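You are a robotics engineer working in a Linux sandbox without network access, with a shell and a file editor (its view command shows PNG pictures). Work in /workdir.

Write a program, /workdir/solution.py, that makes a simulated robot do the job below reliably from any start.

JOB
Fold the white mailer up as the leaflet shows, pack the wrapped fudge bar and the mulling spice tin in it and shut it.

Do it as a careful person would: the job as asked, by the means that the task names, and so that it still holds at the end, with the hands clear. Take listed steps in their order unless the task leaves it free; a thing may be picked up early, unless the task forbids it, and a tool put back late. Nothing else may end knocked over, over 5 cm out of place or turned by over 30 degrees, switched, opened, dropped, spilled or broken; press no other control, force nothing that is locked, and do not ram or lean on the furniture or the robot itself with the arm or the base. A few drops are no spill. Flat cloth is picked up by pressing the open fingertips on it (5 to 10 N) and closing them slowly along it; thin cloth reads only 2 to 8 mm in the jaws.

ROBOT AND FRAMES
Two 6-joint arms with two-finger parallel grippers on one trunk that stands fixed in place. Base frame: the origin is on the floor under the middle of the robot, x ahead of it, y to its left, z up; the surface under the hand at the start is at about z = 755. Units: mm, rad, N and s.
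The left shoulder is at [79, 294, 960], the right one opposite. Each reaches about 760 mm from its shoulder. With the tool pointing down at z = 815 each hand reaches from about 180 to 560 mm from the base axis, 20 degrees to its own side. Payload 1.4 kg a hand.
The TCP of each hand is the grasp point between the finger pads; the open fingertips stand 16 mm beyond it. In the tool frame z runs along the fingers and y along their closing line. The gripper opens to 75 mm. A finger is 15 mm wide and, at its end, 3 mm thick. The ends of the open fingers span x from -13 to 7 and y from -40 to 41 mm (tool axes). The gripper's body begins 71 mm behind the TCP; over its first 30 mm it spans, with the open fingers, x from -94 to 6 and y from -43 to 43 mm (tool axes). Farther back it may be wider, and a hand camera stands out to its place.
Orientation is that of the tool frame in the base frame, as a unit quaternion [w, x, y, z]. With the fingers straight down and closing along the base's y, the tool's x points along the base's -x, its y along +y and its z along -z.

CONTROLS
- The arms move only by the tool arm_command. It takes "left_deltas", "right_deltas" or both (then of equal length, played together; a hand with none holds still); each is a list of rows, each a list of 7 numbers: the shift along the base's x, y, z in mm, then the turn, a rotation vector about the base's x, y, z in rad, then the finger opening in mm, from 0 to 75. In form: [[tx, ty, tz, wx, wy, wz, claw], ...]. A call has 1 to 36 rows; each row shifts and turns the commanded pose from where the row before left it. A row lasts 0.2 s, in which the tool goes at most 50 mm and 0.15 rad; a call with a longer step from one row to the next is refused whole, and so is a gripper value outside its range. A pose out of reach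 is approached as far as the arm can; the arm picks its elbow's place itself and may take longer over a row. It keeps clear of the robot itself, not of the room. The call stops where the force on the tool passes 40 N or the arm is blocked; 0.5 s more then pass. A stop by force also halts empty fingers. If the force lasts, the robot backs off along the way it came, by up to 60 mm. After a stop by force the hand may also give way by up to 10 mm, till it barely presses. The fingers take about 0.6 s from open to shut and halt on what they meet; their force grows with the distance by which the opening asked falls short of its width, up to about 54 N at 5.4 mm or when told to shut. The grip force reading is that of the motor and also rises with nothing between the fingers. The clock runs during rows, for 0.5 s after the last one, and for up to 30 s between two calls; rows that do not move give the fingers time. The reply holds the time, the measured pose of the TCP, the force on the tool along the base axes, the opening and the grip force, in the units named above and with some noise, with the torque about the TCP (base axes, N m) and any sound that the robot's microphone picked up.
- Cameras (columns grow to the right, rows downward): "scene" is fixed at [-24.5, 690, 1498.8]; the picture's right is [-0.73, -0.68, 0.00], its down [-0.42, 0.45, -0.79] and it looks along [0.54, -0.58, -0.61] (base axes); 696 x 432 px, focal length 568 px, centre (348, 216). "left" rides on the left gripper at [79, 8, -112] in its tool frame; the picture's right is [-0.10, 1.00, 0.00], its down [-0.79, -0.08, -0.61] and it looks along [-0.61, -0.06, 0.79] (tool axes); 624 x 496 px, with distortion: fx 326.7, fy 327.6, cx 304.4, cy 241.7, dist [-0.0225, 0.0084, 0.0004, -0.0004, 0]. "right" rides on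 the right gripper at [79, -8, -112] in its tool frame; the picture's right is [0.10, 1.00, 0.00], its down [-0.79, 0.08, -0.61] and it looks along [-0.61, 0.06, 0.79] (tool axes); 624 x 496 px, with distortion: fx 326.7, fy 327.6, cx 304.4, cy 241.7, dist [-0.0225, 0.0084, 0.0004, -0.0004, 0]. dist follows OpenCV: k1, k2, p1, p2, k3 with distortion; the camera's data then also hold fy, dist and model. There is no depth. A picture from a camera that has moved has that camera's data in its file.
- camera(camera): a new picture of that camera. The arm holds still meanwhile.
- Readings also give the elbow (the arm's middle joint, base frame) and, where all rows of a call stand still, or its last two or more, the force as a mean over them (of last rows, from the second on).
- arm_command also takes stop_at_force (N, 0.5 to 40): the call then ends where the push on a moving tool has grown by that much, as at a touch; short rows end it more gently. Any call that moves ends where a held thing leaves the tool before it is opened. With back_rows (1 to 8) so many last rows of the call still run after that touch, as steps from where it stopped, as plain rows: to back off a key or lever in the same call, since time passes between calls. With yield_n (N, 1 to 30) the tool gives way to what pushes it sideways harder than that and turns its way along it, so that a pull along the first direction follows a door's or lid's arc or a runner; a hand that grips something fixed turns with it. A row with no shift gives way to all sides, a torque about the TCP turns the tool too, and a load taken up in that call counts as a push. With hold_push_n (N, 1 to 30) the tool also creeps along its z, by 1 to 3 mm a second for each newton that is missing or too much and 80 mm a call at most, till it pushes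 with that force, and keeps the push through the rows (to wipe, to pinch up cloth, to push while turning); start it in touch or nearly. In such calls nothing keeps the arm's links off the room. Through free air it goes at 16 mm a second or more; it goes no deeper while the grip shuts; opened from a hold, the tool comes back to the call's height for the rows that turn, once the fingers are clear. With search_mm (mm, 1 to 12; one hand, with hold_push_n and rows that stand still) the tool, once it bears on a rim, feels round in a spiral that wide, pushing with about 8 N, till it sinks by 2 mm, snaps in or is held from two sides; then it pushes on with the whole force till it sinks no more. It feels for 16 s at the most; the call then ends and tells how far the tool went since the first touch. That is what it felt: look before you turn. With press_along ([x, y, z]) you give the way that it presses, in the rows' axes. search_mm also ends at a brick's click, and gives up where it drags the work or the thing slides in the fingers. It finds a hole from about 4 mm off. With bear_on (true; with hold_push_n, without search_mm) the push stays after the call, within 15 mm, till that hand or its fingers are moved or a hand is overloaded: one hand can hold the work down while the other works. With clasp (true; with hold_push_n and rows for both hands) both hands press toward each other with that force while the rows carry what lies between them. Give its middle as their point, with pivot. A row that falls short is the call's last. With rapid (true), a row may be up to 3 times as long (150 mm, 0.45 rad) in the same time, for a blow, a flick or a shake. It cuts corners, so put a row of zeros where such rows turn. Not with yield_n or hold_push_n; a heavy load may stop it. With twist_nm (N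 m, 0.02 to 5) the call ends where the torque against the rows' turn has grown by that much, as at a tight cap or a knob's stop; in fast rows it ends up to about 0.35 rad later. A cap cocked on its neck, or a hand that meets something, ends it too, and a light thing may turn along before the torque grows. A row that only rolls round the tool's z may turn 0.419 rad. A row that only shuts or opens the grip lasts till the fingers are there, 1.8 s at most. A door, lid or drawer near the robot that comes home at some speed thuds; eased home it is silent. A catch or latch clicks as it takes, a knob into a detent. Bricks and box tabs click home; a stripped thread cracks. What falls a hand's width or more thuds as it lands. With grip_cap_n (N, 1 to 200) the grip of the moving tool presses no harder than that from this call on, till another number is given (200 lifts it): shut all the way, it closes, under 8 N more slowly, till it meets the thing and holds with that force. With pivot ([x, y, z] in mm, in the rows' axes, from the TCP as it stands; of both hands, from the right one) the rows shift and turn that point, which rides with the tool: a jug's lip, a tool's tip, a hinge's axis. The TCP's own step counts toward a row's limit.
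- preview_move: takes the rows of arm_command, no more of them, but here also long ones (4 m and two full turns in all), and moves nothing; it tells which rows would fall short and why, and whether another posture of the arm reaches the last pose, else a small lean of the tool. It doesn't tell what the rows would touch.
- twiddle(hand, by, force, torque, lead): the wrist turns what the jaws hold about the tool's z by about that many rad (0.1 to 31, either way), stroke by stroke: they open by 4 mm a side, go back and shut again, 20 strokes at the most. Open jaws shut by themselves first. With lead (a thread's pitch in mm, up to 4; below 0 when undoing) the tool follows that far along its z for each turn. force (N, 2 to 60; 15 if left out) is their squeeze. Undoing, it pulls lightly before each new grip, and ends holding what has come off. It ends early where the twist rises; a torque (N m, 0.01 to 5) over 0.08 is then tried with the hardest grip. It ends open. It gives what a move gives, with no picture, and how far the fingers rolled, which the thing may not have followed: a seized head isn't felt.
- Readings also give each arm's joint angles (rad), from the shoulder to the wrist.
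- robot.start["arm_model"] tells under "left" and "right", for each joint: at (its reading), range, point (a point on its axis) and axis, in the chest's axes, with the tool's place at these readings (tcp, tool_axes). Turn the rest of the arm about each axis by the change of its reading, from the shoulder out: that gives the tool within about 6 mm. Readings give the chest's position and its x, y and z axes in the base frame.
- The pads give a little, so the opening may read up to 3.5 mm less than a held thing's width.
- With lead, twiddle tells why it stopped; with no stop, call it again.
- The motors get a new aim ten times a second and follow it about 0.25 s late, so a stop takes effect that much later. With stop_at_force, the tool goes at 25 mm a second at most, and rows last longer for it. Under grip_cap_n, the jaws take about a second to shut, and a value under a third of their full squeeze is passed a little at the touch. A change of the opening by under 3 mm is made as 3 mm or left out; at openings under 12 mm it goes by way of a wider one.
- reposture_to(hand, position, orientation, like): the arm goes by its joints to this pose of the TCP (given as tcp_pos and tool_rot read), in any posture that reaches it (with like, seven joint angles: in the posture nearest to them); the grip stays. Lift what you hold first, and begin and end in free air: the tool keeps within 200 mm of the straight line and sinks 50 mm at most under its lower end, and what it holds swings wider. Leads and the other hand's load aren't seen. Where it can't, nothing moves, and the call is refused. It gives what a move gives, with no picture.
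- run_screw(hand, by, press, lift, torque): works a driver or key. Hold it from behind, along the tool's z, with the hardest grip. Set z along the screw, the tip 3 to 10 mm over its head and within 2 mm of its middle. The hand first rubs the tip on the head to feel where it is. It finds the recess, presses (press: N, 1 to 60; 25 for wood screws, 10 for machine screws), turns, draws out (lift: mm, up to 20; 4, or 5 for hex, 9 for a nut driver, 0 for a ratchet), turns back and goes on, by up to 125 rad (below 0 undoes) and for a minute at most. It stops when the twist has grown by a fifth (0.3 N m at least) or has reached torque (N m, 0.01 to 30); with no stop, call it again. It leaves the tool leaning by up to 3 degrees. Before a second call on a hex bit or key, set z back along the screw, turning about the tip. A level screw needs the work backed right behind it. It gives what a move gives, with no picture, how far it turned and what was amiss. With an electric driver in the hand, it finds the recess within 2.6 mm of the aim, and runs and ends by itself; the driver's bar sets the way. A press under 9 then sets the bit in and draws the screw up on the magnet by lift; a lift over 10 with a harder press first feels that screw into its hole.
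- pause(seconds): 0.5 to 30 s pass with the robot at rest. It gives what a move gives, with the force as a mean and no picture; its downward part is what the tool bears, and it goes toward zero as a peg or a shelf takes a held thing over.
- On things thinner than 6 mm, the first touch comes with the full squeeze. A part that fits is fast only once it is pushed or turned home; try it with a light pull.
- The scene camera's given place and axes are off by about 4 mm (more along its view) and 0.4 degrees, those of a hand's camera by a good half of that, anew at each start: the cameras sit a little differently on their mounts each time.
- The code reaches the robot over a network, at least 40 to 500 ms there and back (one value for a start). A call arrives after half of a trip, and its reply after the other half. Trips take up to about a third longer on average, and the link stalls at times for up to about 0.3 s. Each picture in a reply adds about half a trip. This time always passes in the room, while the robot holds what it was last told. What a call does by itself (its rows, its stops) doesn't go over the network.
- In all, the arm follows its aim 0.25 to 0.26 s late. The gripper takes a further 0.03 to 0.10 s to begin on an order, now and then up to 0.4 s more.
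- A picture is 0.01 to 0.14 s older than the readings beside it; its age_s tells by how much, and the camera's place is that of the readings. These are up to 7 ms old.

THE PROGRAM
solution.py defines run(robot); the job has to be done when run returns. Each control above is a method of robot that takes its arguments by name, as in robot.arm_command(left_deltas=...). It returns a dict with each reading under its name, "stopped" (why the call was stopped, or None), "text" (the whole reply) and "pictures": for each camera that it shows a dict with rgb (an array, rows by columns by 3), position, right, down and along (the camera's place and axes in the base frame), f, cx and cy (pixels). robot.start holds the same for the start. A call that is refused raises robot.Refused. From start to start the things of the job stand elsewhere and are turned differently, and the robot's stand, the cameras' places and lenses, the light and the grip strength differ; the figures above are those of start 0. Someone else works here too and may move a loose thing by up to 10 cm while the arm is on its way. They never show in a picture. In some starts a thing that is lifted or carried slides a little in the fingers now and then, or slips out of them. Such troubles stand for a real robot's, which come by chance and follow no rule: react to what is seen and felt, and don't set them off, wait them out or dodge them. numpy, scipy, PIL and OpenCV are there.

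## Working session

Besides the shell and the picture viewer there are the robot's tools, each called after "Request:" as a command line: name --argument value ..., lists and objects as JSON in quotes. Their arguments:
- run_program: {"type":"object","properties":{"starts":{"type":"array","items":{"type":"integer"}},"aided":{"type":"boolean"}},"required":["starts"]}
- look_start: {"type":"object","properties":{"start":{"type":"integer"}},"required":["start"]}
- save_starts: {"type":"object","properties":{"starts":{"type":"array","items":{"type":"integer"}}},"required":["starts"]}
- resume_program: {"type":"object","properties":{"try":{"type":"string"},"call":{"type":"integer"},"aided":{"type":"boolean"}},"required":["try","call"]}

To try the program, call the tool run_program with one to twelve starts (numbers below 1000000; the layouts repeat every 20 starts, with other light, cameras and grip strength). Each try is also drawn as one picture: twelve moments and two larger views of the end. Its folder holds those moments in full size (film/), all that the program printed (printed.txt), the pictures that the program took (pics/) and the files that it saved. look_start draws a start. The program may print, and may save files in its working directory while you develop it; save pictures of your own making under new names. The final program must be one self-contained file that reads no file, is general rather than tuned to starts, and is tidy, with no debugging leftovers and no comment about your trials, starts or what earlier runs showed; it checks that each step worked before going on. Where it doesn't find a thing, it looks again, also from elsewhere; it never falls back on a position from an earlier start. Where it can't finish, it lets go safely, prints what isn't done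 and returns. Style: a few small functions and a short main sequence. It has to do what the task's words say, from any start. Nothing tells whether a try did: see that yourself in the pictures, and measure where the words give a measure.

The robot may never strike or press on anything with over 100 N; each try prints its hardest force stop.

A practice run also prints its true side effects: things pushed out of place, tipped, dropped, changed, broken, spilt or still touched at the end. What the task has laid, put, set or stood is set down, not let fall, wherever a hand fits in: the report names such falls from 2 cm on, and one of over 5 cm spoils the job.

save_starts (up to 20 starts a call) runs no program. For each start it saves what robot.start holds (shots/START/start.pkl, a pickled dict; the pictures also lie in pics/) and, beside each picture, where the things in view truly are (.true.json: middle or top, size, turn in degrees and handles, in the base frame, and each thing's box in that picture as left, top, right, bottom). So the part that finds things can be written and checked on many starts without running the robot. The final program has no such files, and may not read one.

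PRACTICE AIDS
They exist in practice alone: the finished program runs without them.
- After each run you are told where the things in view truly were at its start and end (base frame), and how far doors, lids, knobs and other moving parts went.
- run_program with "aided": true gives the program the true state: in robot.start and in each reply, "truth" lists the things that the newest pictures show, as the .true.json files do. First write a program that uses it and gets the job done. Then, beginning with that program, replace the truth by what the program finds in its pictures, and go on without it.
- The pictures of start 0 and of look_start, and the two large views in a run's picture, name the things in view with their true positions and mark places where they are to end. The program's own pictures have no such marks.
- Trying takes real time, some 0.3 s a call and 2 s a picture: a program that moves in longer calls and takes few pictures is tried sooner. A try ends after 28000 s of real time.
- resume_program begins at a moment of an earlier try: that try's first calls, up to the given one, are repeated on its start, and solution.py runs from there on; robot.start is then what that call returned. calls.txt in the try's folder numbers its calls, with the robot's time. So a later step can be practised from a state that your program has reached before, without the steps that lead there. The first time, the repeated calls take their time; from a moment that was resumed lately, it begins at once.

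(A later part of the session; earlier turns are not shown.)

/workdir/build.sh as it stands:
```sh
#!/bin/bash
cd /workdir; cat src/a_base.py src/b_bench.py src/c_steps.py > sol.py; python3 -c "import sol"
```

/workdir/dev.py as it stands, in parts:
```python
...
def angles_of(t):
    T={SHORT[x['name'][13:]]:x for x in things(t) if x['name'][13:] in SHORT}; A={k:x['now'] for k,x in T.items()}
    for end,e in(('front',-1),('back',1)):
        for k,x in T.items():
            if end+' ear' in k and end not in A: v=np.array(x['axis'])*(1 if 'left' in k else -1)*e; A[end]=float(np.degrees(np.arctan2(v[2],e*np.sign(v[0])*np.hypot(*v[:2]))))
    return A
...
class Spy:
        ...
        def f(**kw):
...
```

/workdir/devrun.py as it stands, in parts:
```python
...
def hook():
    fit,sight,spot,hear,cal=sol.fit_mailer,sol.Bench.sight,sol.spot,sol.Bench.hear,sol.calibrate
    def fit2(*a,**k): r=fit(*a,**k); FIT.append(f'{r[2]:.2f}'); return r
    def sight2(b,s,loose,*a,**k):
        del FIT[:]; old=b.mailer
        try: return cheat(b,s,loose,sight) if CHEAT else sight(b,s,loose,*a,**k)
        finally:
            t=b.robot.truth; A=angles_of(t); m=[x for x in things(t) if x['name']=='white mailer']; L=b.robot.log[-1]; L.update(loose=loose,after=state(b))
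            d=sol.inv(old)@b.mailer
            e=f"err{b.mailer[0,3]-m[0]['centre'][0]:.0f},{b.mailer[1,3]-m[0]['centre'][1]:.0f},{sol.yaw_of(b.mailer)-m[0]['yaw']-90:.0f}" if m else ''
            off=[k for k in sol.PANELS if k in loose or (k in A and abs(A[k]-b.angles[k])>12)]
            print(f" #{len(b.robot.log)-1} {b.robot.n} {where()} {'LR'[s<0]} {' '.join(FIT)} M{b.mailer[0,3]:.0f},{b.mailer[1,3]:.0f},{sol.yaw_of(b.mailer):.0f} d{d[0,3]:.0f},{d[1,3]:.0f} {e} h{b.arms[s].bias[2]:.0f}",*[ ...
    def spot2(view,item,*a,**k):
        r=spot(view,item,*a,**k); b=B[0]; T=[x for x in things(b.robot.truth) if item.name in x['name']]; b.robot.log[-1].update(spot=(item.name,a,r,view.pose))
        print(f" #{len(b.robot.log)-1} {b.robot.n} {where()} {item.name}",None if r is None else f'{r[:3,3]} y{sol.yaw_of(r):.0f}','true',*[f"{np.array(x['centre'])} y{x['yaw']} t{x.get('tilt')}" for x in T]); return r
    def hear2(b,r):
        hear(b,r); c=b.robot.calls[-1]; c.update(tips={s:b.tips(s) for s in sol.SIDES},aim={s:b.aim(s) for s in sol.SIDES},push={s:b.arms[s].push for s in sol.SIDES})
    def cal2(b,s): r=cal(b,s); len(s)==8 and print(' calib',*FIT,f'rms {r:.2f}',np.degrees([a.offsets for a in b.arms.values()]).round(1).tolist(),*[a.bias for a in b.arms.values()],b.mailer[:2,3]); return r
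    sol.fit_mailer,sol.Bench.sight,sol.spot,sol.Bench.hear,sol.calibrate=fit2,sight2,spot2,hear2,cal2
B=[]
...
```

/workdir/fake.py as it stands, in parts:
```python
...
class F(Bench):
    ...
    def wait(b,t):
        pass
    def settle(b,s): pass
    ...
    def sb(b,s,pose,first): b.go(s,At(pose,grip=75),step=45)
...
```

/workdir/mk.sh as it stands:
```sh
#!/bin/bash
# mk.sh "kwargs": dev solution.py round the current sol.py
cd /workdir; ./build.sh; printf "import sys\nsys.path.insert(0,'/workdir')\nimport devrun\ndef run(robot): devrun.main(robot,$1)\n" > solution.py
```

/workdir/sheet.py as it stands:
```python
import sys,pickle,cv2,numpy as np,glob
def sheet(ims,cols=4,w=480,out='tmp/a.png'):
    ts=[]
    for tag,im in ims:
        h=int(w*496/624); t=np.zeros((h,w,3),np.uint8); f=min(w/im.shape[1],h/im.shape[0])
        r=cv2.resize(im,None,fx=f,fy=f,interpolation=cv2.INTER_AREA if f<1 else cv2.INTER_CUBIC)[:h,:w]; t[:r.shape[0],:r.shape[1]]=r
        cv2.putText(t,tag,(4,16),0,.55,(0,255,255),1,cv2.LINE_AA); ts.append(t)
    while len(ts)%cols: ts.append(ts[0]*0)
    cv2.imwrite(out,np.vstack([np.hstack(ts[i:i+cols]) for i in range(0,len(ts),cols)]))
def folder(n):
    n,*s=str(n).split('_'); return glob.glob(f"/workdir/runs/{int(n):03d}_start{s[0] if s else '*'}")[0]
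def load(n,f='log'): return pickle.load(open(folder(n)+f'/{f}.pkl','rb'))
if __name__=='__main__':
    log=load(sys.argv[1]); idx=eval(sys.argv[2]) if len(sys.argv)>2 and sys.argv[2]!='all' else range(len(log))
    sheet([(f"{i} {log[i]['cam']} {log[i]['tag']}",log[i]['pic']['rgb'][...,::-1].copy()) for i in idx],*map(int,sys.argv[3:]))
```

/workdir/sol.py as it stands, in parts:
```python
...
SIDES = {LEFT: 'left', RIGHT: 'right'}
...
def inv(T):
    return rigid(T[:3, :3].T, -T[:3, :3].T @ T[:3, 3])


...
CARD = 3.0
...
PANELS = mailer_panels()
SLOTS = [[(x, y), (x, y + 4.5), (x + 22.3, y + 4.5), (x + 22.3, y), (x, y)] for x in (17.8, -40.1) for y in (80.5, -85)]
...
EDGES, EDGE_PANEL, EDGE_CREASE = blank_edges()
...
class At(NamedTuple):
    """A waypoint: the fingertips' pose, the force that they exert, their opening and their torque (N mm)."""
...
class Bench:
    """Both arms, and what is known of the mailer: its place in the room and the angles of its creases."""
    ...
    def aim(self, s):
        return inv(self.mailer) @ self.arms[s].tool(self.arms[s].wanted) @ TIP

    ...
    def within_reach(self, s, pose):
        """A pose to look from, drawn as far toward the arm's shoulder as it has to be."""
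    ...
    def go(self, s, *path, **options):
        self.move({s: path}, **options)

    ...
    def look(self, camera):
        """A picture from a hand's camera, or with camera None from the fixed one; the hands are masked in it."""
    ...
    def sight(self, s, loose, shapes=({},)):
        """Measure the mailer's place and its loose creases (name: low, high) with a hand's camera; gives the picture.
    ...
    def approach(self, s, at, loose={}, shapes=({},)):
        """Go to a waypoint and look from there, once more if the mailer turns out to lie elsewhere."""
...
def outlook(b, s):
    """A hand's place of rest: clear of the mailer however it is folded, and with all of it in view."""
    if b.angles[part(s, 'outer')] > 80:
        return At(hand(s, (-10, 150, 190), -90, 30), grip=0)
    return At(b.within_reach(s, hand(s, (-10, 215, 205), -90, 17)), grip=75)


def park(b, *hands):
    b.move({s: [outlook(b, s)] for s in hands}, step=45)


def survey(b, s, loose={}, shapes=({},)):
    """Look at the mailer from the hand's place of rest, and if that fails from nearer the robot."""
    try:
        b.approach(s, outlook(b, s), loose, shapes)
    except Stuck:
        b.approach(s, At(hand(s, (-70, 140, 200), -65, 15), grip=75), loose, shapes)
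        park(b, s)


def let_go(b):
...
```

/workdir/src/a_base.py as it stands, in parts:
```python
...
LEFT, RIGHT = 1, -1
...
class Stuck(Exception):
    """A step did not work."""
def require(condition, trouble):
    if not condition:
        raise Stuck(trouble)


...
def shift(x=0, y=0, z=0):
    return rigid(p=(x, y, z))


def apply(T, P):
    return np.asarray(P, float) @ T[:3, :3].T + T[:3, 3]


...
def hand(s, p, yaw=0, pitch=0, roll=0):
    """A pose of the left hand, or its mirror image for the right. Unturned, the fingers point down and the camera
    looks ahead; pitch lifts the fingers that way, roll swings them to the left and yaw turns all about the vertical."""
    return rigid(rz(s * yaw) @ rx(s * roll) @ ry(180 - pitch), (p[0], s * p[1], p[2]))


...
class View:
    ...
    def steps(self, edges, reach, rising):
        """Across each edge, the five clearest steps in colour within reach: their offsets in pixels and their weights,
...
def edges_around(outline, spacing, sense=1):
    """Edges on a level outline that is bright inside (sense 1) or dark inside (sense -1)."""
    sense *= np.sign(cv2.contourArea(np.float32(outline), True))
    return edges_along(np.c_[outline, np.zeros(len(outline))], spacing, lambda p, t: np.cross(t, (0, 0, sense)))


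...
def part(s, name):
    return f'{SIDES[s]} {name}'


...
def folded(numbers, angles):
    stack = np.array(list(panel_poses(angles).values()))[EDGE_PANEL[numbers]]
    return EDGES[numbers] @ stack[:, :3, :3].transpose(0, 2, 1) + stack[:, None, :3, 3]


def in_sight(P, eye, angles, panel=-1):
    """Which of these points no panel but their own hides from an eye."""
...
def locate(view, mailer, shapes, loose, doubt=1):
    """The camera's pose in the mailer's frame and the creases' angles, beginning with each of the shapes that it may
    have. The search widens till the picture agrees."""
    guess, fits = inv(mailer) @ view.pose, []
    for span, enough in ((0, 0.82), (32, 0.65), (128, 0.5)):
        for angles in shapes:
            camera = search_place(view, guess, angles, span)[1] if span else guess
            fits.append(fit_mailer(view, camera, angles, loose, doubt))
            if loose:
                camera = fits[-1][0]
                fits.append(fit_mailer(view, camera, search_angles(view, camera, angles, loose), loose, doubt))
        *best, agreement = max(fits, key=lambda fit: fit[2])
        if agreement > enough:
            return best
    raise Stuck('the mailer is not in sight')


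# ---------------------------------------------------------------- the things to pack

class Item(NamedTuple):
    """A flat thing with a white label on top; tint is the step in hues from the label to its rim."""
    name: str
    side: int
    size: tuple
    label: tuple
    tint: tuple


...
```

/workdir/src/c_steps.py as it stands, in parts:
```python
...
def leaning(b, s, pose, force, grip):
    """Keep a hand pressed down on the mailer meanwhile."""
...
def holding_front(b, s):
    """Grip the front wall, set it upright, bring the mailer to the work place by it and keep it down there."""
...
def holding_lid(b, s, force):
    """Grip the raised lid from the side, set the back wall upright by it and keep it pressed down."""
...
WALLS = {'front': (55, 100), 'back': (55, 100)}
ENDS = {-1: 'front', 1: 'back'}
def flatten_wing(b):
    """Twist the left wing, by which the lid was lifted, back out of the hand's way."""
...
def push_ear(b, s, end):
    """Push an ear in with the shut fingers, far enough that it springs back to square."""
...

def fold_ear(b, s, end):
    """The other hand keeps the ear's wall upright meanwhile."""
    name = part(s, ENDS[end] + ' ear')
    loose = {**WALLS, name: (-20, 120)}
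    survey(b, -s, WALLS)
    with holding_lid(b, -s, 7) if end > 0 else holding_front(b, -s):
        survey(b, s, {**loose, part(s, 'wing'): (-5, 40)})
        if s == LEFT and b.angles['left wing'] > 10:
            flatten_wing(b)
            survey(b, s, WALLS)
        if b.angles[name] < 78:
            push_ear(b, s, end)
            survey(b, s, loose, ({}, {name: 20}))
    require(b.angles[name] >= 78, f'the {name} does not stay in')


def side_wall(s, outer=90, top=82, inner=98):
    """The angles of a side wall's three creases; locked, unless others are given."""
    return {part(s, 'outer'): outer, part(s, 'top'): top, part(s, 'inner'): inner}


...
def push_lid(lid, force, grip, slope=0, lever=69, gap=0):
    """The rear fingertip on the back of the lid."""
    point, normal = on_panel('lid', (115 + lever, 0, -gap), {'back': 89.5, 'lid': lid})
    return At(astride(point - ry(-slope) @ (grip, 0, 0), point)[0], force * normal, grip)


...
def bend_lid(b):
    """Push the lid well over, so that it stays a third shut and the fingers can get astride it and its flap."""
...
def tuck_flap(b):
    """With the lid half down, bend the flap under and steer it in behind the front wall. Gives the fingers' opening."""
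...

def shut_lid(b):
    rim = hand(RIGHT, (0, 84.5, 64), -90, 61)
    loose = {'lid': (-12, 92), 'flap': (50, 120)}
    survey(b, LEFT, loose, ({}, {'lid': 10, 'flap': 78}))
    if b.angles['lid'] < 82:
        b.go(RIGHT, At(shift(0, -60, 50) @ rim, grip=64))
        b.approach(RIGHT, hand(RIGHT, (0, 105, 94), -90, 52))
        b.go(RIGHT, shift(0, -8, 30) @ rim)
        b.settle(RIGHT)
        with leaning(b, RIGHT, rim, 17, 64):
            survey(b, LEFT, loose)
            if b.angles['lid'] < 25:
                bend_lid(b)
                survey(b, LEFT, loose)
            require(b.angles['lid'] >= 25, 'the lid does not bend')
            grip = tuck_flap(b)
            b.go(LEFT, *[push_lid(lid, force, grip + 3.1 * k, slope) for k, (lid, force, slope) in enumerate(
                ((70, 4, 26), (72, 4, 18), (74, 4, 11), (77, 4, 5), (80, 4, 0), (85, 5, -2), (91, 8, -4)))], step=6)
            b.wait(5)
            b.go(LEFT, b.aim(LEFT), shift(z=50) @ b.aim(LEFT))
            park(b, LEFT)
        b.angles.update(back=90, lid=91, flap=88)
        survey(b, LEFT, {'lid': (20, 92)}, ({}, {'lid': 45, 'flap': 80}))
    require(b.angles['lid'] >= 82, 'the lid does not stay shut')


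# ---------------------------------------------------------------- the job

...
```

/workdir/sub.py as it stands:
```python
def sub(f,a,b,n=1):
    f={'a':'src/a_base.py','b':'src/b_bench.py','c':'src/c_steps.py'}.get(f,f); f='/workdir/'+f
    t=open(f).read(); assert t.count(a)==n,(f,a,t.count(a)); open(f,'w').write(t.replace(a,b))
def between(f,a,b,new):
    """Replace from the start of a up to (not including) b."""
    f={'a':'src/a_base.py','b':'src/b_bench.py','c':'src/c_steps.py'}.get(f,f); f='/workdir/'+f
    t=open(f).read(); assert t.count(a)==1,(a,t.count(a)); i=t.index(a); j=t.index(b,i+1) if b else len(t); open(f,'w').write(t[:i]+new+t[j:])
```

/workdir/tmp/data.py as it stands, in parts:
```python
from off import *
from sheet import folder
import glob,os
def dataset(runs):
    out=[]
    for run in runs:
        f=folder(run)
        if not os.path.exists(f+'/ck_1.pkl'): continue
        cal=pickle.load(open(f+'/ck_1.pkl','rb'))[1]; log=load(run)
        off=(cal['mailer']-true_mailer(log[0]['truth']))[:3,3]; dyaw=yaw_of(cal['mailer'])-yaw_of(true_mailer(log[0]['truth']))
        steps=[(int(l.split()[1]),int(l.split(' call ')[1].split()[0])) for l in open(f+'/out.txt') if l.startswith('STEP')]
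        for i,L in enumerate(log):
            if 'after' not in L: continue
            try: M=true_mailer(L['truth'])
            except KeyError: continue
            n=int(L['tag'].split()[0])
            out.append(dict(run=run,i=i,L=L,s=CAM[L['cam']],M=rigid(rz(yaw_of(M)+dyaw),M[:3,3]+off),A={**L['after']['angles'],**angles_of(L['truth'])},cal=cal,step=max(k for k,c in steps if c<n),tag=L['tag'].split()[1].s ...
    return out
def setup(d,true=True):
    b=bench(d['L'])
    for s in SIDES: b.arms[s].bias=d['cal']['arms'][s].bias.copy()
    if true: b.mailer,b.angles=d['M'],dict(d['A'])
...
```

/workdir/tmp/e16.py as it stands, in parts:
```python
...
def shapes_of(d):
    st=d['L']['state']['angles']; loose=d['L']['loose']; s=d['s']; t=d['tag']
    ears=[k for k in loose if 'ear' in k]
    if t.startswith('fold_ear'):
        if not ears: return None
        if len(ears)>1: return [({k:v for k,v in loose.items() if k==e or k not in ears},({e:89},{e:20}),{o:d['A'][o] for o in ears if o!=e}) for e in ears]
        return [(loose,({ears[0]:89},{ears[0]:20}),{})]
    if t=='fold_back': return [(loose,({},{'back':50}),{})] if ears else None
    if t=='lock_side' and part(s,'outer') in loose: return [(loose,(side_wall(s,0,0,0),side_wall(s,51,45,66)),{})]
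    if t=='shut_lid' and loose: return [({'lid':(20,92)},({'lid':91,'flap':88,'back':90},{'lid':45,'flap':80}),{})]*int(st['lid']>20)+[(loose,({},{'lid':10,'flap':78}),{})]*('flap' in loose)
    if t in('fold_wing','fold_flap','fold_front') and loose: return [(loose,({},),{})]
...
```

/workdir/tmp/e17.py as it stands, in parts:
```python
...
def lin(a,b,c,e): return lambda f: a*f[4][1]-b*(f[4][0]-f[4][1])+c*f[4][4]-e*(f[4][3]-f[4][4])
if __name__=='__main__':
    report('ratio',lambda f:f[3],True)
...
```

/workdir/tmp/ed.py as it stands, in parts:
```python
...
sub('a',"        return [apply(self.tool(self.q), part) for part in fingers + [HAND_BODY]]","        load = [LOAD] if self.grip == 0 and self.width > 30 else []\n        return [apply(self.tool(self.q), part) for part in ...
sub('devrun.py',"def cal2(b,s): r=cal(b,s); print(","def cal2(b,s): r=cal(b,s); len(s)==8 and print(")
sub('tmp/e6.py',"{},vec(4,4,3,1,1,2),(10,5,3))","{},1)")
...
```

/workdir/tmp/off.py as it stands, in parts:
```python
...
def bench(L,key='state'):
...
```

```bash
cd /workdir/tmp && cat > e18.py <<'E'
from data import *
from e17 import D
import e16,sol
DS={(d['run'],d['i']):d for d,c in e16.D}
out=[]
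for r in D:
    if not r['tag'].startswith('fold_ear'): continue
    name=[k for k in r['loose'] if 'ear' in k][0]; d=DS[r['run'],r['i']]; T=r['T'].get(name)
    if T is None: continue
    s=d['s']; end=1 if 'back' in name else -1
    if name.split()[0]!=SIDES[s]: continue
    b=bench(d['L']); v=b.look(s); f=max(r['fits'],key=lambda f:f[3]); cam=f[1]
    slot=[q for q in SLOTS if q[0][0]*end>0 and q[0][1]*s>0][0]
    E=edges_around(slot,1,-1)+(0,0,CARD); E=apply(inv(cam),E)
    offset,weight,iv=v.steps(E,4,0); near=np.abs(offset)<2
    ok=np.any(near&(weight>.15),1)
    vis=[in_sight(apply(cam,E[:,0]),cam[:3,3],{**f[2],name:a},0).mean() for a in(20,45,60,75,90)]
    out.append((T,ok.mean(),iv.mean(),r['run'],r['i'],name,np.round(vis,1),f[2][name]))
pickle.dump(out,open('e18.pkl','wb'))
for lo,hi in((-40,10),(10,40),(40,78),(78,130)):
  for e in('front','back'):
    X=[o for o in out if lo<=o[0]<hi and e in o[5]]
    if X: print(lo,hi,e,len(X),np.percentile([o[1] for o in X],[0,5,50,95,100]).round(2)*100,min(o[2] for o in X),X[0][6])
print([(o[3],o[4],o[0],round(o[1],2)) for o in out if (o[0]>=78 and o[1]>.3) or (o[0]<78 and o[1]<.5)])
E
OMP_NUM_THREADS=1 python3 e18.py
```

```text
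-40 10 front 51 [100. 100. 100. 100. 100.] 1.0 [1.  0.5 0.  0.  0.4]
-40 10 back 19 [100. 100. 100. 100. 100.] 1.0 [1.  0.5 0.  0.  0.4]
10 40 back 2 [100. 100. 100. 100. 100.] 1.0 [1.  0.5 0.  0.  0.4]
40 78 back 6 [13. 14. 34. 44. 44.] 1.0 [1.  1.  0.3 0.  0.9]
78 130 front 104 [  0.   0.  44.  98. 100.] 1.0 [1.  0.5 0.  0.  0.4]
78 130 back 47 [ 10.  33. 100. 100. 100.] 1.0 [1.  1.  0.3 0.  0.9]
[('68_141', 35, 82.8, np.float64(0.65)), ('68_141', 40, 88.7, np.float64(1.0)), ('68_141', 40, 95.8, np.float64(0.96)), ('68_143', 31, 91.6, np.float64(0.4)), ('68_143', 33, 91.6, np.float64(0.4)), ('68_143', 35, 87.5, np.float64(1.0)), ('68_143', 35, 91.6, np.float64(0.4)), ('68_143', 40, 88.8, np.float64(1.0)), ('68_143', 40, 93.2, np.float64(0.83)), ('68_144', 31, 91.1, np.float64(0.48)), ('68_144', 33, 91.0, np.float64(0.54)), ('68_144', 35, 90.9, np.float64(1.0)), ('68_144', 35, 91.0, np.float64(0.38)), ('68_144', 40, 89.3, np.float64(1.0)), ('68_144', 40, 93.8, np.float64(0.92)), ('68_146', 33, 90.5, np.float64(0.35)), ('68_146', 37, 74.7, np.float64(0.15)), ('68_146', 39, 74.7, np.float64(0.13)), ('68_146', 39, 90.5, np.float64(0.31)), ('68_146', 41, 93.0, np.float64(1.0)), ('68_146', 46, 88.5, np.float64(1.0)), ('68_146', 46, 94.0, np.float64(0.88)), ('68_148', 40, 93.7, np.float64(0.52)), ('68_148', 42, 75.0, np.float64(0.42)), ('68_148', 42, 93.7, np.float64(0.37)), ('68_148', 44, 74.9, np.float64(0.25)), ('68_148', 46, 89.8, np.float64(1.0)), ('68_148', 46, 93.6, np.float64(0.56)), ('68_148', 55, 91.1, np.float64(1.0)), ('68_148', 55, 87.4, np.float64(0.33)), ('68_150', 37, 93.0, np.float64(0.46)), ('68_150', 39, 77.9, np.float64(0.42)), ('68_150', 41, 77.9, np.float64(0.44)), ('68_150', 43, 88.8, np.float64(1.0)), ('68_150', 48, 84.4, np.float64(1.0)), ('68_150', 48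, 94.6, np.float64(0.94)), ('68_151', 37, 92.1, np.float64(0.56)), ('68_151', 39, 92.1, np.float64(0.48)), ('68_151', 41, 81.4, np.float64(0.94)), ('68_151', 41, 92.0, np.float64(0.79)), ('68_151', 46, 90.6, np.float64(1.0)), ('68_151', 46, 91.9, np.float64(0.63)), ('68_154', 35, 86.4, np.float64(0.98)), ('68_154', 40, 90.6, np.float64(1.0)), ('68_154', 40, 93.7, np.float64(0.92)), ('68_156', 38, 88.6, np.float64(0.52)), ('68_156', 40, 88.6, np.float64(0.42)), ('68_156', 42, 87.8, np.float64(1.0)), ('68_156', 42, 88.6, np.float64(0.35)), ('68_156', 47, 94.2, np.float64(0.9)), ('68_156', 49, 94.2, np.float64(0.92)), ('68_156', 51, 89.8, np.float64(1.0)), ('68_156', 51, 94.2, np.float64(0.92)), ('68_157', 42, 91.4, np.float64(0.46)), ('68_157', 44, 82.4, np.float64(0.83)), ('68_157', 44, 91.4, np.float64(0.4)), ('68_157', 49, 91.5, np.float64(1.0)), ('68_157', 49, 93.0, np.float64(0.71)), ('69_150', 41, 93.7, np.float64(0.48)), ('69_150', 44, 93.9, np.float64(0.92)), ('69_150', 47, 95.6, np.float64(0.75)), ('69_150', 50, 95.1, np.float64(1.0)), ('69_160', 37, 95.4, np.float64(0.96)), ('69_160', 40, 94.5, np.float64(0.6)), ('69_160', 43, 91.9, np.float64(0.56)), ('69_162', 31, 94.0, np.float64(0.33)), ('69_162', 34, 92.0, np.float64(0.81)), ('69_162', 36, 92.0, np.float64(0.75)), ('69_162', 37, 93.2, np.float64(1.0)), ('69_162', 39, 93.2, np.float64(0.92)), ('69_162', 40, 96.2, np.float64(0.98)), ('69_162', 42, 96.2, np.float64(1.0)), ('69_162', 43, 97.1, np.float64(1.0)), ('69_165', 37, 93.5, np.float64(0.85)), ('69_165', 40, 97.3, np.float64(0.87)), ('69_165', 43, 92.3, np.float64(0.85)), ('69_167', 39, 94.8, np.float64(0.38)), ('69_167', 41, 94.7, np.float64(0.92)), ('69_167', 44, 96.6, np.float64(1.0)), ('69_169', 35, 96.5, np.float64(0.62)), ('69_169', 38, 92.6, np.float64(0.71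)), ('69_169', 44, 96.9, np.float64(0.98)), ('69_172', 35, 91.6, np.float64(0.67)), ('69_172', 38, 93.9, np.float64(0.33)), ('69_172', 41, 96.1, np.float64(1.0)), ('69_173', 39, 91.6, np.float64(0.83)), ('69_173', 45, 96.8, np.float64(0.98)), ('69_175', 33, 92.2, np.float64(0.42)), ('69_175', 39, 93.3, np.float64(0.33)), ('69_175', 42, 98.6, np.float64(1.0)), ('69_178', 36, 92.9, np.float64(0.42)), ('69_178', 39, 92.3, np.float64(0.79)), ('69_178', 41, 92.3, np.float64(0.92)), ('69_178', 42, 95.3, np.float64(1.0)), ('69_178', 44, 95.3, np.float64(0.98)), ('69_178', 45, 95.8, np.float64(0.98)), ('69_178', 47, 95.8, np.float64(1.0)), ('69_178', 48, 95.8, np.float64(0.98)), ('67_105', 33, 84.1, np.float64(0.58)), ('67_105', 38, 93.1, np.float64(1.0)), ('67_105', 38, 92.0, np.float64(0.73)), ('67_113', 33, 96.6, np.float64(0.38)), ('67_113', 35, 96.5, np.float64(0.56)), ('67_113', 37, 87.1, np.float64(0.98)), ('67_113', 37, 96.5, np.float64(0.38)), ('67_113', 42, 90.6, np.float64(1.0)), ('67_113', 42, 93.4, np.float64(0.92)), ('67_132', 37, 88.1, np.float64(0.98)), ('67_132', 42, 94.0, np.float64(1.0)), ('67_132', 42, 91.0, np.float64(0.31)), ('67_139', 33, 97.3, np.float64(0.73)), ('67_139', 35, 97.3, np.float64(0.65)), ('67_139', 37, 87.3, np.float64(1.0)), ('67_139', 37, 97.2, np.float64(0.73)), ('67_139', 42, 93.3, np.float64(1.0)), ('67_139', 42, 93.0, np.float64(0.88)), ('67_136', 33, 92.7, np.float64(0.35)), ('67_136', 35, 92.7, np.float64(0.38)), ('67_136', 37, 92.6, np.float64(0.33)), ('67_136', 39, 92.6, np.float64(0.31)), ('67_136', 41, 92.5, np.float64(0.35)), ('67_120', 31, 89.2, np.float64(1.0)), ('67_120', 31, 92.7, np.float64(0.73)), ('67_120', 36, 88.0, np.float64(1.0)), ('67_120', 36, 94.6, np.float64(0.88))]
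```

```bash
cd /workdir/tmp && cat > e18.py <<'E'
from data import *
from e17 import D
import e16,sol
from multiprocessing import Pool
DS={(d['run'],d['i']):d for d,c in e16.D}
AN=np.arange(-24,121,2)
def one(r):
    if not r['tag'].startswith('fold_ear'): return
    name=[k for k in r['loose'] if 'ear' in k][0]; d=DS[r['run'],r['i']]; T=r['T'].get(name)
    s=d['s']; end=1 if 'back' in name else -1
    if T is None or name.split()[0]!=SIDES[s]: return
    b=bench(d['L']); v=b.look(s); f=max(r['fits'],key=lambda f:f[3]); cam=f[1]; k=list(PANELS).index(name)
    top=np.flatnonzero((EDGE_PANEL==k)&(EDGE_CREASE==0)); o=[]
    for a in AN:
        E=apply(inv(cam),folded(top,{**f[2],name:a})); offset,weight,iv=v.steps(E,4,1)
        o.append([(weight*(np.abs(offset)<t)).max(1) for t in(1,1.5)])
    return dict(T=T,run=r['run'],i=r['i'],name=name,W=np.array(o),P=EDGES[top,0])
if __name__=='__main__':
  with Pool(2) as p: pickle.dump([x for x in p.map(one,D,8) if x],open('e18.pkl','wb'))
E
OMP_NUM_THREADS=1 python3 e18.py; cat > e19.py <<'E'
import pickle,numpy as np
X=pickle.load(open('e18.pkl','rb')); AN=np.arange(-24,121,2)
def pc(v): return np.percentile(v,[0,3,50,97,100]).round(2)
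for what,sel in(('all',lambda P:P[:,0]<999),('top',lambda P:np.abs(P[:,0])>99),('top+end',lambda P:np.abs(P[:,0])>59)):
  for t in(0,1):
    print(what,t)
    for lo,hi in((-40,40),(40,80),(80,130)):
        Y=[x for x in X if lo<=x['T']<hi]; S=np.array([x['W'][:,t][:,sel(x['P'])].mean(1) for x in Y])
        I,O=S[:,AN>=78].max(1),S[:,AN<70].max(1); T=np.array([x['T'] for x in Y])
        print('  ',lo,hi,len(Y),'in',pc(I),'out',pc(O),'diff',pc(I-O),'argmax err',pc(AN[S.argmax(1)]-T))
E
python3 e19.py
```

```text
all 0
   -40 40 72 in [0.14 0.14 0.17 0.19 0.22] out [0.33 0.41 0.51 0.62 0.64] diff [-0.46 -0.45 -0.35 -0.24 -0.19] argmax err [-1.6  -1.17  0.1   1.09  1.3 ]
   40 80 6 in [0.13 0.13 0.18 0.37 0.38] out [0.23 0.23 0.25 0.27 0.28] diff [-0.12 -0.12 -0.07  0.13  0.14] argmax err [-3.   -2.99 -2.7  -1.9  -1.9 ]
   80 130 151 in [0.22 0.25 0.41 0.58 0.65] out [0.1  0.13 0.19 0.26 0.28] diff [0.02 0.05 0.22 0.4  0.47] argmax err [-17.9  -13.85  -3.8   -0.25  10.1 ]
all 1
   -40 40 72 in [0.14 0.15 0.18 0.23 0.24] out [0.38 0.46 0.58 0.68 0.69] diff [-0.5  -0.47 -0.39 -0.29 -0.24] argmax err [-1.6  -1.37  0.3   1.89  2.  ]
   40 80 6 in [0.22 0.24 0.37 0.66 0.66] out [0.29 0.29 0.3  0.37 0.38] diff [-0.07 -0.06  0.02  0.37  0.37] argmax err [-1.   -0.99 -0.7   0.1   0.1 ]
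   80 130 151 in [0.31 0.38 0.54 0.69 0.74] out [0.11 0.14 0.23 0.31 0.34] diff [0.05 0.16 0.31 0.5  0.58] argmax err [-16.    -6.45  -3.6   -0.6    0.1 ]
top 0
   -40 40 72 in [0.01 0.01 0.06 0.13 0.15] out [0.38 0.43 0.63 0.84 0.87] diff [-0.76 -0.74 -0.57 -0.39 -0.35] argmax err [-1.6  -1.19  0.2   1.19  1.6 ]
   40 80 6 in [0.25 0.26 0.34 0.44 0.45] out [0.36 0.36 0.37 0.41 0.42] diff [-0.12 -0.11 -0.05  0.07  0.07] argmax err [-3.   -2.99 -2.7  -1.9  -1.9 ]
   80 130 151 in [0.36 0.37 0.6  0.77 0.79] out [0.13 0.16 0.34 0.48 0.53] diff [0.02 0.06 0.26 0.52 0.54] argmax err [-7.2  -5.65 -3.   -1.25 -0.1 ]
top 1
   -40 40 72 in [0.01 0.02 0.08 0.19 0.22] out [0.41 0.47 0.66 0.84 0.87] diff [-0.75 -0.73 -0.58 -0.4  -0.36] argmax err [-1.6  -1.49  0.2   1.6   3.1 ]
   40 80 6 in [0.31 0.33 0.49 0.83 0.83] out [0.36 0.36 0.38 0.42 0.43] diff [-0.08 -0.06  0.09  0.45  0.46] argmax err [-2.7  -2.43 -0.3   0.86  1.  ]
   80 130 151 in [0.42 0.5  0.69 0.83 0.86] out [0.13 0.19 0.35 0.5  0.54] diff [0.1  0.15 0.32 0.58 0.63] argmax err [-6.2 -5.5 -1.4  0.6  1.9]
top+end 0
   -40 40 72 in [0.01 0.01 0.04 0.09 0.13] out [0.41 0.42 0.63 0.75 0.79] diff [-0.73 -0.7  -0.59 -0.39 -0.39] argmax err [-1.6  -0.99  0.2   1.19  1.6 ]
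   40 80 6 in [0.14 0.14 0.18 0.41 0.42] out [0.21 0.22 0.22 0.24 0.24] diff [-0.08 -0.08 -0.04  0.18  0.19] argmax err [-3.   -2.99 -2.7  -1.9  -1.9 ]
   80 130 151 in [0.26 0.3  0.47 0.71 0.75] out [0.09 0.11 0.2  0.28 0.32] diff [0.01 0.07 0.29 0.5  0.56] argmax err [-16.  -14.1  -3.3   2.1  10.1]
top+end 1
   -40 40 72 in [0.01 0.02 0.06 0.12 0.14] out [0.42 0.51 0.67 0.77 0.8 ] diff [-0.73 -0.7  -0.61 -0.46 -0.39] argmax err [-1.6  -1.39  0.1   1.19  1.6 ]
   40 80 6 in [0.26 0.28 0.45 0.79 0.79] out [0.23 0.23 0.24 0.3  0.3 ] diff [0.02 0.04 0.18 0.55 0.56] argmax err [-1.   -0.99 -0.7   0.1   0.1 ]
   80 130 151 in [0.31 0.42 0.67 0.82 0.88] out [0.1  0.14 0.24 0.31 0.34] diff [0.01 0.12 0.41 0.65 0.69] argmax err [-6.6  -5.85 -1.5   0.25  1.9 ]
```

```bash
cd /workdir/tmp && python3 - <<'E'
from e17 import *
S=[];N=[]
for d in D:
    if d['tag']=='shut_lid' and 'flap' not in d['loose']:
        T=d['T'].get('lid',91); sh=max([f[3] for f in d['fits'] if f[2]['lid']>=80]+[0]); op=max([f[3] for f in d['fits'] if f[2]['lid']<80]+[0])
        (S if T>85 else N).append(f"{T:.0f}:{sh:.2f}/{op:.2f}")
print(*S); print(); print(*N)
E
```

```text
91:0.80/0.52 91:0.86/0.54 91:0.85/0.55 91:0.87/0.56 91:0.84/0.54 91:0.84/0.56 91:0.84/0.55 91:0.88/0.57 91:0.86/0.57 91:0.84/0.60 91:0.81/0.57 91:0.83/0.52 91:0.85/0.53 91:0.83/0.75 91:0.83/0.55 91:0.83/0.49 91:0.79/0.53 91:0.84/0.56 91:0.84/0.54

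35:0.60/0.67 35:0.60/0.62 35:0.63/0.69 35:0.61/0.69 34:0.68/0.63 34:0.63/0.66 34:0.67/0.65 56:0.63/0.72 34:0.66/0.72 34:0.60/0.64 59:0.58/0.64 52:0.49/0.62 52:0.49/0.61 52:0.55/0.62 34:0.59/0.60 59:0.57/0.61 53:0.50/0.59 53:0.50/0.55 53:0.50/0.56 53:0.50/0.53 53:0.49/0.58 53:0.48/0.54 53:0.49/0.54 53:0.52/0.60 53:0.51/0.59 53:0.53/0.59 53:0.50/0.62 53:0.54/0.50 35:0.64/0.67 35:0.62/0.65 34:0.53/0.69 2:0.17/0.11 2:0.17/0.16 34:0.58/0.66 2:0.18/0.14 2:0.20/0.26 2:0.19/0.12 27:0.70/0.67 45:0.57/0.77 45:0.54/0.77 45:0.61/0.74 5:0.11/0.13 5:0.18/0.18 6:0.15/0.11 6:0.19/0.18 6:0.12/0.13 8:0.07/0.09 8:0.12/0.17 8:0.05/0.08 34:0.42/0.50 34:0.40/0.44 2:0.35/0.28 3:0.30/0.29 3:0.34/0.32 1:0.62/0.65 8:0.27/0.31 8:0.69/0.69 13:0.76/0.70 32:0.63/0.67
```

```bash
cd /workdir && python3 - <<'E'
from sub import *
sub('a','''    raise Stuck('the mailer is not in sight')

''','''    raise Stuck('the mailer is not in sight')


def ear_angle(view, mailer, angles, name):
    """An ear is white on white but for the cut edge at its top: the angle at which the picture shows that best."""
    top = np.flatnonzero((EDGE_PANEL == list(PANELS).index(name)) & (EDGE_CREASE == 0) & (np.abs(EDGES[:, 0, 0]) > 99))

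    def support(angle):
        offset, weight, _ = view.steps(apply(inv(view.pose) @ mailer, folded(top, {**angles, name: angle})), 4, 1)
        return np.max(weight * (np.abs(offset) < 1.5), 1).mean()
    return max(range(-24, 121, 2), key=support)

''')
sub('b','''    try:
        b.approach(s, outlook(b, s), loose, shapes)
    except Stuck:
        b.approach(s, At(hand(s, (-70, 140, 200), -65, 15), grip=75), loose, shapes)
        park(b, s)
''','''    try:
        return b.approach(s, outlook(b, s), loose, shapes)
    except Stuck:
        view = b.approach(s, At(hand(s, (-70, 140, 200), -65, 15), grip=75), loose, shapes)
        park(b, s)
        return view
''')
between('c','def fold_ear(b, s, end):','def side_wall(','''def fold_ear(b, s, end):
    """The other hand keeps the ear's wall upright meanwhile."""
    name = part(s, ENDS[end] + ' ear')

    def measure(loose={}):
        view = survey(b, s, {**WALLS, **loose})
        b.angles[name] = ear_angle(view, b.mailer, b.angles, name)
    survey(b, -s, WALLS)
    with holding_lid(b, -s, 7) if end > 0 else holding_front(b, -s):
        measure({'left wing': (-5, 40)} if s == LEFT and b.angles['left wing'] > 5 else {})
        if s == LEFT and b.angles['left wing'] > 10:
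            flatten_wing(b)
            measure()
        if b.angles[name] < 78:
            push_ear(b, s, end)
            measure()
    require(b.angles[name] >= 78, f'the {name} does not stay in')


''')
between('c','def shut_lid(b):','# ---------------------------------------------------------------- the job','''def press_lid(b, grip):
    """Let go of the flap, which has entered, and press the lid home with the rear fingertip."""
    stages = (70, 4, 26), (72, 4, 18), (74, 4, 11), (77, 4, 5), (80, 4, 0), (85, 5, -2), (91, 8, -4)
    b.go(LEFT, *[push_lid(lid, force, grip + 3.1 * k, slope) for k, (lid, force, slope) in enumerate(stages)], step=6)
    b.wait(5)
    b.go(LEFT, b.aim(LEFT), shift(z=50) @ b.aim(LEFT))
    park(b, LEFT)


def shut_lid(b):
    """The right hand leans on the side wall, clear of the wing that slides in past it."""
    rim = hand(RIGHT, (0, 84.5, 64), -90, 61)
    loose = {'lid': (-12, 92), 'flap': (50, 120)}
    survey(b, LEFT, loose, ({}, {'lid': 10, 'flap': 78}))
    if b.angles['lid'] < 82:
        b.go(RIGHT, At(shift(0, -60, 50) @ rim, grip=64))
        b.approach(RIGHT, hand(RIGHT, (0, 105, 94), -90, 52))
        b.go(RIGHT, shift(0, -8, 30) @ rim)
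        b.settle(RIGHT)
        with leaning(b, RIGHT, rim, 17, 64):
            survey(b, LEFT, loose)
            if b.angles['lid'] < 25:
                bend_lid(b)
                survey(b, LEFT, {**loose, 'lid': (-12, 65)})
            require(b.angles['lid'] >= 25, 'the lid does not bend')
            press_lid(b, tuck_flap(b))
    for s in SIDES:
        survey(b, s, {'lid': (20, 92)}, ({'back': 90, 'lid': 91, 'flap': 88}, {'lid': 52, 'flap': 65}))
        require(b.angles['lid'] >= 82, 'the lid does not stay shut')


''')
E
./build.sh; grep -n "left wing" src/c_steps.py; python3 fake.py r 0 10 2>&1 | tail -4; ./o.sh 69 165 6 7 | head
```

```text
113:    """Get a fingertip under the lid, by way of its left wing, and swing it up so that the back wall stays half up."""
123:        if b.angles['left wing'] < 10:
124:            peel(b, 'left wing', (176, 77.3), (0, 1), 53.7, 12, 0, 20, 22)
127:            b.approach(LEFT, from_side(170, 160, 35), {'left wing': (0, 45)})
128:            require(b.angles['left wing'] >= 10, 'the left wing stays flat')
138:        survey(b, LEFT, {'back': (0, 70), 'left wing': (0, 45)})
223:    """Twist the left wing, by which the lid was lifted, back out of the hand's way."""
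225:        wing = panel_poses({**b.angles, **others, 'left wing': angle})['left wing']
227:    pose = at(b.angles['left wing'])
234:    b.angles['left wing'] = 0
270:        measure({'left wing': (-5, 40)} if s == LEFT and b.angles['left wing'] > 5 else {})
271:        if s == LEFT and b.angles['left wing'] > 10:
693:         ('fold the left wing', partial(fold_wing, s=LEFT)),
  File "/workdir/sol.py", line 535, in support
    offset, weight, _ = view.steps(apply(inv(view.pose) @ mailer, folded(top, {**angles, name: angle})), 4, 1)
                        ^^^^^^^^^^
AttributeError: 'NoneType' object has no attribute 'steps'
STEP 6 fold the left front ear in call 167 t322 real563
 #31 169 fold_ear:1071 R 0.86 0.85 M378,1,1 d-3,1 err-5,3,1 h6 front=77/77 back=87/89
 #32 177 fold_ear:1073 L 0.90 0.87 M386,3,1 d1,3 err0,4,1 h0 front=87/88 back=87/87 LFE=-11/-11 LW=19/19
 #33 184 fold_ear:1076 L 0.90 0.90 M385,1,0 d-2,-2 err-1,3,0 h-0 front=87/88 back=87/87
 #34 195 fold_ear:1079 L 0.87 0.83 0.80 0.85 M384,0,0 d-0,-1 err-2,2,0 h1 front=87/88 back=87/87 LFE=87/91
STEP 7 fold the right front ear in call 197 t384 real717
 #35 199 fold_ear:1071 L 0.84 0.83 M384,1,0 d-1,0 err-2,3,0 h1 front=87/88 back=86/87
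 #36 205 fold_ear:1073 R 0.86 0.86 M385,-2,-0 d0,-2 err-3,2,1 h6 front=87/87 back=85/86 RFE=-11/-11 RW=1/-1
 #37 215 fold_ear:1079 R 0.78 0.78 0.77 0.78 0.78 0.78 0.77 0.78 M384,-0,-0 d-2,2 err-4,4,1 h6 front=84/87 back=85/86 RFE=90/94
STEP 8 fold the left back ear in call 217 t427 real844
```

```bash
cd /workdir && python3 - <<'E'
from sub import *
sub('c',"measure({'left wing': (-5, 40)} if s == LEFT and b.angles['left wing'] > 5 else {})","measure({part(s, 'wing'): (-5, 40)})")
E
./build.sh; grep -n "sol\.\|def " fake.py | head -30
```

```text
1:"""Kinematic dry run of sol.py: reach, joint margins, clearances (development only)."""
9:    def __init__(s,n): s.start=pickle.load(open(f'/workdir/shots/{n}/start.pkl','rb'))
10:def where():
11:    f=[x for x in inspect.stack() if x.filename.endswith('sol.py') and x.function not in('go','move','play','grip','approach','park','survey','steer')]
14:    def play(b,aims,**o):
26:    def wait(b,t):
28:    def settle(b,s): pass
29:    def look(b,c): return None
30:    def sight(b,s,loose,shapes=0):
32:def dry(n,off=None):
40:    def spot(view,item,middle,span,spread=None):
44:    sol.spot=spot; sol.calibrate=lambda *a:0
46:    sol.search_place=lambda v,c,a,s:(100,inv(M)); 
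49:    def sb(b,s,pose,first): b.go(s,At(pose,grip=75),step=45)
50:    sol.sight_blank=sb
53:        except Stuck as e: print(n,'STUCK',what,e,[f'{x.function}:{x.lineno}' for x in inspect.trace() if x.filename.endswith('sol.py')][:2]); let_go(b)
```

```bash
cd /workdir && python3 - <<'E'
from sub import *
sub('fake.py',"sol.spot=spot; sol.calibrate=lambda *a:0","sol.spot=spot; sol.calibrate=lambda *a:0; sol.ear_angle=lambda v,m,a,n:a[n]")
sub('fake.py',"def sb(b,s,pose,first): b.go(s,At(pose,grip=75),step=45)","def sb(b,s,pose,first): b.go(s,At(b.within_reach(s,pose),grip=75),step=45)")
sub('devrun.py',"    sol.fit_mailer,sol.Bench.sight,","""    ea=sol.ear_angle
    def ea2(v,m,a,n): r=ea(v,m,a,n); print('     ear',r,'true',angles_of(B[0].robot.truth).get(n)); return r
    sol.ear_angle=ea2
    sol.fit_mailer,sol.Bench.sight,""")
E
python3 fake.py r 0 10 2>&1 | tail -4; cd tmp; cat > e20.py <<'E'
from data import *
import sol,glob
from multiprocessing import Pool
R=[f[-12:-9].lstrip('0')+'_'+f.split('start')[1] for f in sorted(glob.glob('/workdir/runs/069_start*'))]
D=[d for d in dataset(R) if d['tag']=='fold_ear' and any('ear' in k for k in d['L']['loose'])]
def one(d):
    name=[k for k in d['L']['loose'] if 'ear' in k][0]; o=[]
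    for a in(89,-8):
        b=bench(d['L']); b.angles[name]=a; v=b.sight(d['s'],WALLS); o.append(ear_angle(v,b.mailer,b.angles,name))
    return angles_of(d['L']['truth']).get(name,np.nan),*o
if __name__=='__main__':
  with Pool(2) as p: X=np.array(p.map(one,D))
  X=X[~np.isnan(X[:,0])]; E=X[:,1:]-X[:,:1]; print(len(X),np.percentile(E,[0,5,50,95,100],axis=0).T, X[np.abs(E).max(1)>7])
E
OMP_NUM_THREADS=1 python3 e20.py
```

```text
  limits
10 STUCK shut the lid the lid does not stay shut ['shut_lid:1507', 'require:29']
start 10 calls 325 rows 2045
  limits
70 [[  -7.2   -6.1   -1.6    0.6    4.9]
 [-115.7   -5.5   -1.5    0.8    2.9]] [[ 93.7  92.  -22. ]
 [ 93.2  86.   88. ]]
```

```bash
cd /workdir/tmp; cat > e21.py <<'E'
from data import *
import sol,glob
from multiprocessing import Pool
R=[f[-12:-9].lstrip('0')+'_'+f.split('start')[1] for f in sorted(glob.glob('/workdir/runs/069_start*'))]
D=[d for d in dataset(R) if d['tag']=='fold_ear' and any('ear' in k for k in d['L']['loose'])]
AN=np.arange(-24,121,2)
def one(d):
    name=[k for k in d['L']['loose'] if 'ear' in k][0]; o=[]; T=angles_of(d['L']['truth']).get(name,-14)
    if T<60: return
    top = np.flatnonzero((EDGE_PANEL == list(PANELS).index(name)) & (EDGE_CREASE == 0) & (np.abs(EDGES[:, 0, 0]) > 99))
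    for a in(89,-8):
        b=bench(d['L']); b.angles[name]=a; v=b.sight(d['s'],WALLS); S=[]
        for x in AN:
            offset, weight, _ = v.steps(apply(inv(v.pose) @ b.mailer, folded(top, {**b.angles, name: x})), 4, 1); S.append(np.max(weight * (np.abs(offset) < 1.5), 1).mean())
        S=np.array(S); o+=[S[AN>=78].max(),S[AN<70].max(),AN[S[AN<70].argmax()]]
    return round(o[0]-o[1],2),d['run'],d['i'],name,np.round(o,2).tolist()
if __name__=='__main__':
  with Pool(2) as p: print(*sorted(filter(None,p.map(one,D)))[:10],sep='\n')
E
OMP_NUM_THREADS=1 python3 e21.py
```

```text
(np.float32(0.13), '69_162', 42, 'right front ear', [0.56, 0.43, 12.0, 0.56, 0.44, 12.0])
(np.float32(0.14), '69_178', 39, 'right front ear', [0.56, 0.42, 12.0, 0.64, 0.42, 10.0])
(np.float32(0.15), '69_162', 36, 'right front ear', [0.56, 0.41, 10.0, 0.54, 0.41, 10.0])
(np.float32(0.15), '69_162', 40, 'right front ear', [0.58, 0.43, 12.0, 0.61, 0.43, 12.0])
(np.float32(0.16), '69_162', 34, 'right front ear', [0.6, 0.44, 16.0, 0.66, 0.44, 12.0])
(np.float32(0.19), '69_162', 37, 'right front ear', [0.61, 0.42, 16.0, 0.67, 0.42, 14.0])
(np.float32(0.19), '69_162', 39, 'right front ear', [0.62, 0.43, 16.0, 0.68, 0.43, 12.0])
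(np.float32(0.19), '69_178', 41, 'right front ear', [0.61, 0.42, 16.0, 0.7, 0.41, 12.0])
(np.float32(0.2), '69_162', 31, 'left front ear', [0.49, 0.29, 10.0, 0.49, 0.29, 10.0])
(np.float32(0.2), '69_178', 47, 'right front ear', [0.63, 0.43, 14.0, 0.7, 0.42, 12.0])
```

```bash
cd /workdir && sed -n 28,31p fake.py; python3 - <<'E'
from sub import *
sub('a','range(-24, 121, 2)','range(-20, 121, 2)')
sub('fake.py',"    def sight(b,s,loose,shapes=0):\n","    def sight(b,s,loose,shapes=0):\n        if loose=={'lid':(20,92)}: b.angles.update(shapes[0])\n")
E
./mk.sh ""; python3 fake.py r 0 10 2>&1 | tail -4; python3 clr.py "" 10 2>&1 | grep -i "shut\|lean\|press\|tuck\|bend_lid" | cut -c1-220; cp -r src src_070
```

```text
    def settle(b,s): pass
    def look(b,c): return None
    def sight(b,s,loose,shapes=0):
        pass
start 0 calls 324 rows 2034
  limits
start 10 calls 324 rows 2044
  limits
   bend_lid:1455 L fin-1/lid 5; L fin-1/flap 5
   bend_lid:1458 L fin+1/lid 5; L fin+1/flap -10; L fin-1/lid 5; L fin-1/flap -7
   bend_lid:1460 L fin+1/flap -9; L fin-1/flap -5
   tuck_flap:1471 L fin+1/lid 1
   tuck_flap:1475 L fin+1/lid -6; L fin-1/flap -6; L fin+1/flap -9
   press_lid:1482 L fin+1/flap -12; L fin+1/lid -12; L body/lid -8; L body/flap -8
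   press_lid:1484 L fin+1/lid -11; L fin+1/flap -9; L body/lid -8; L body/flap -8
```

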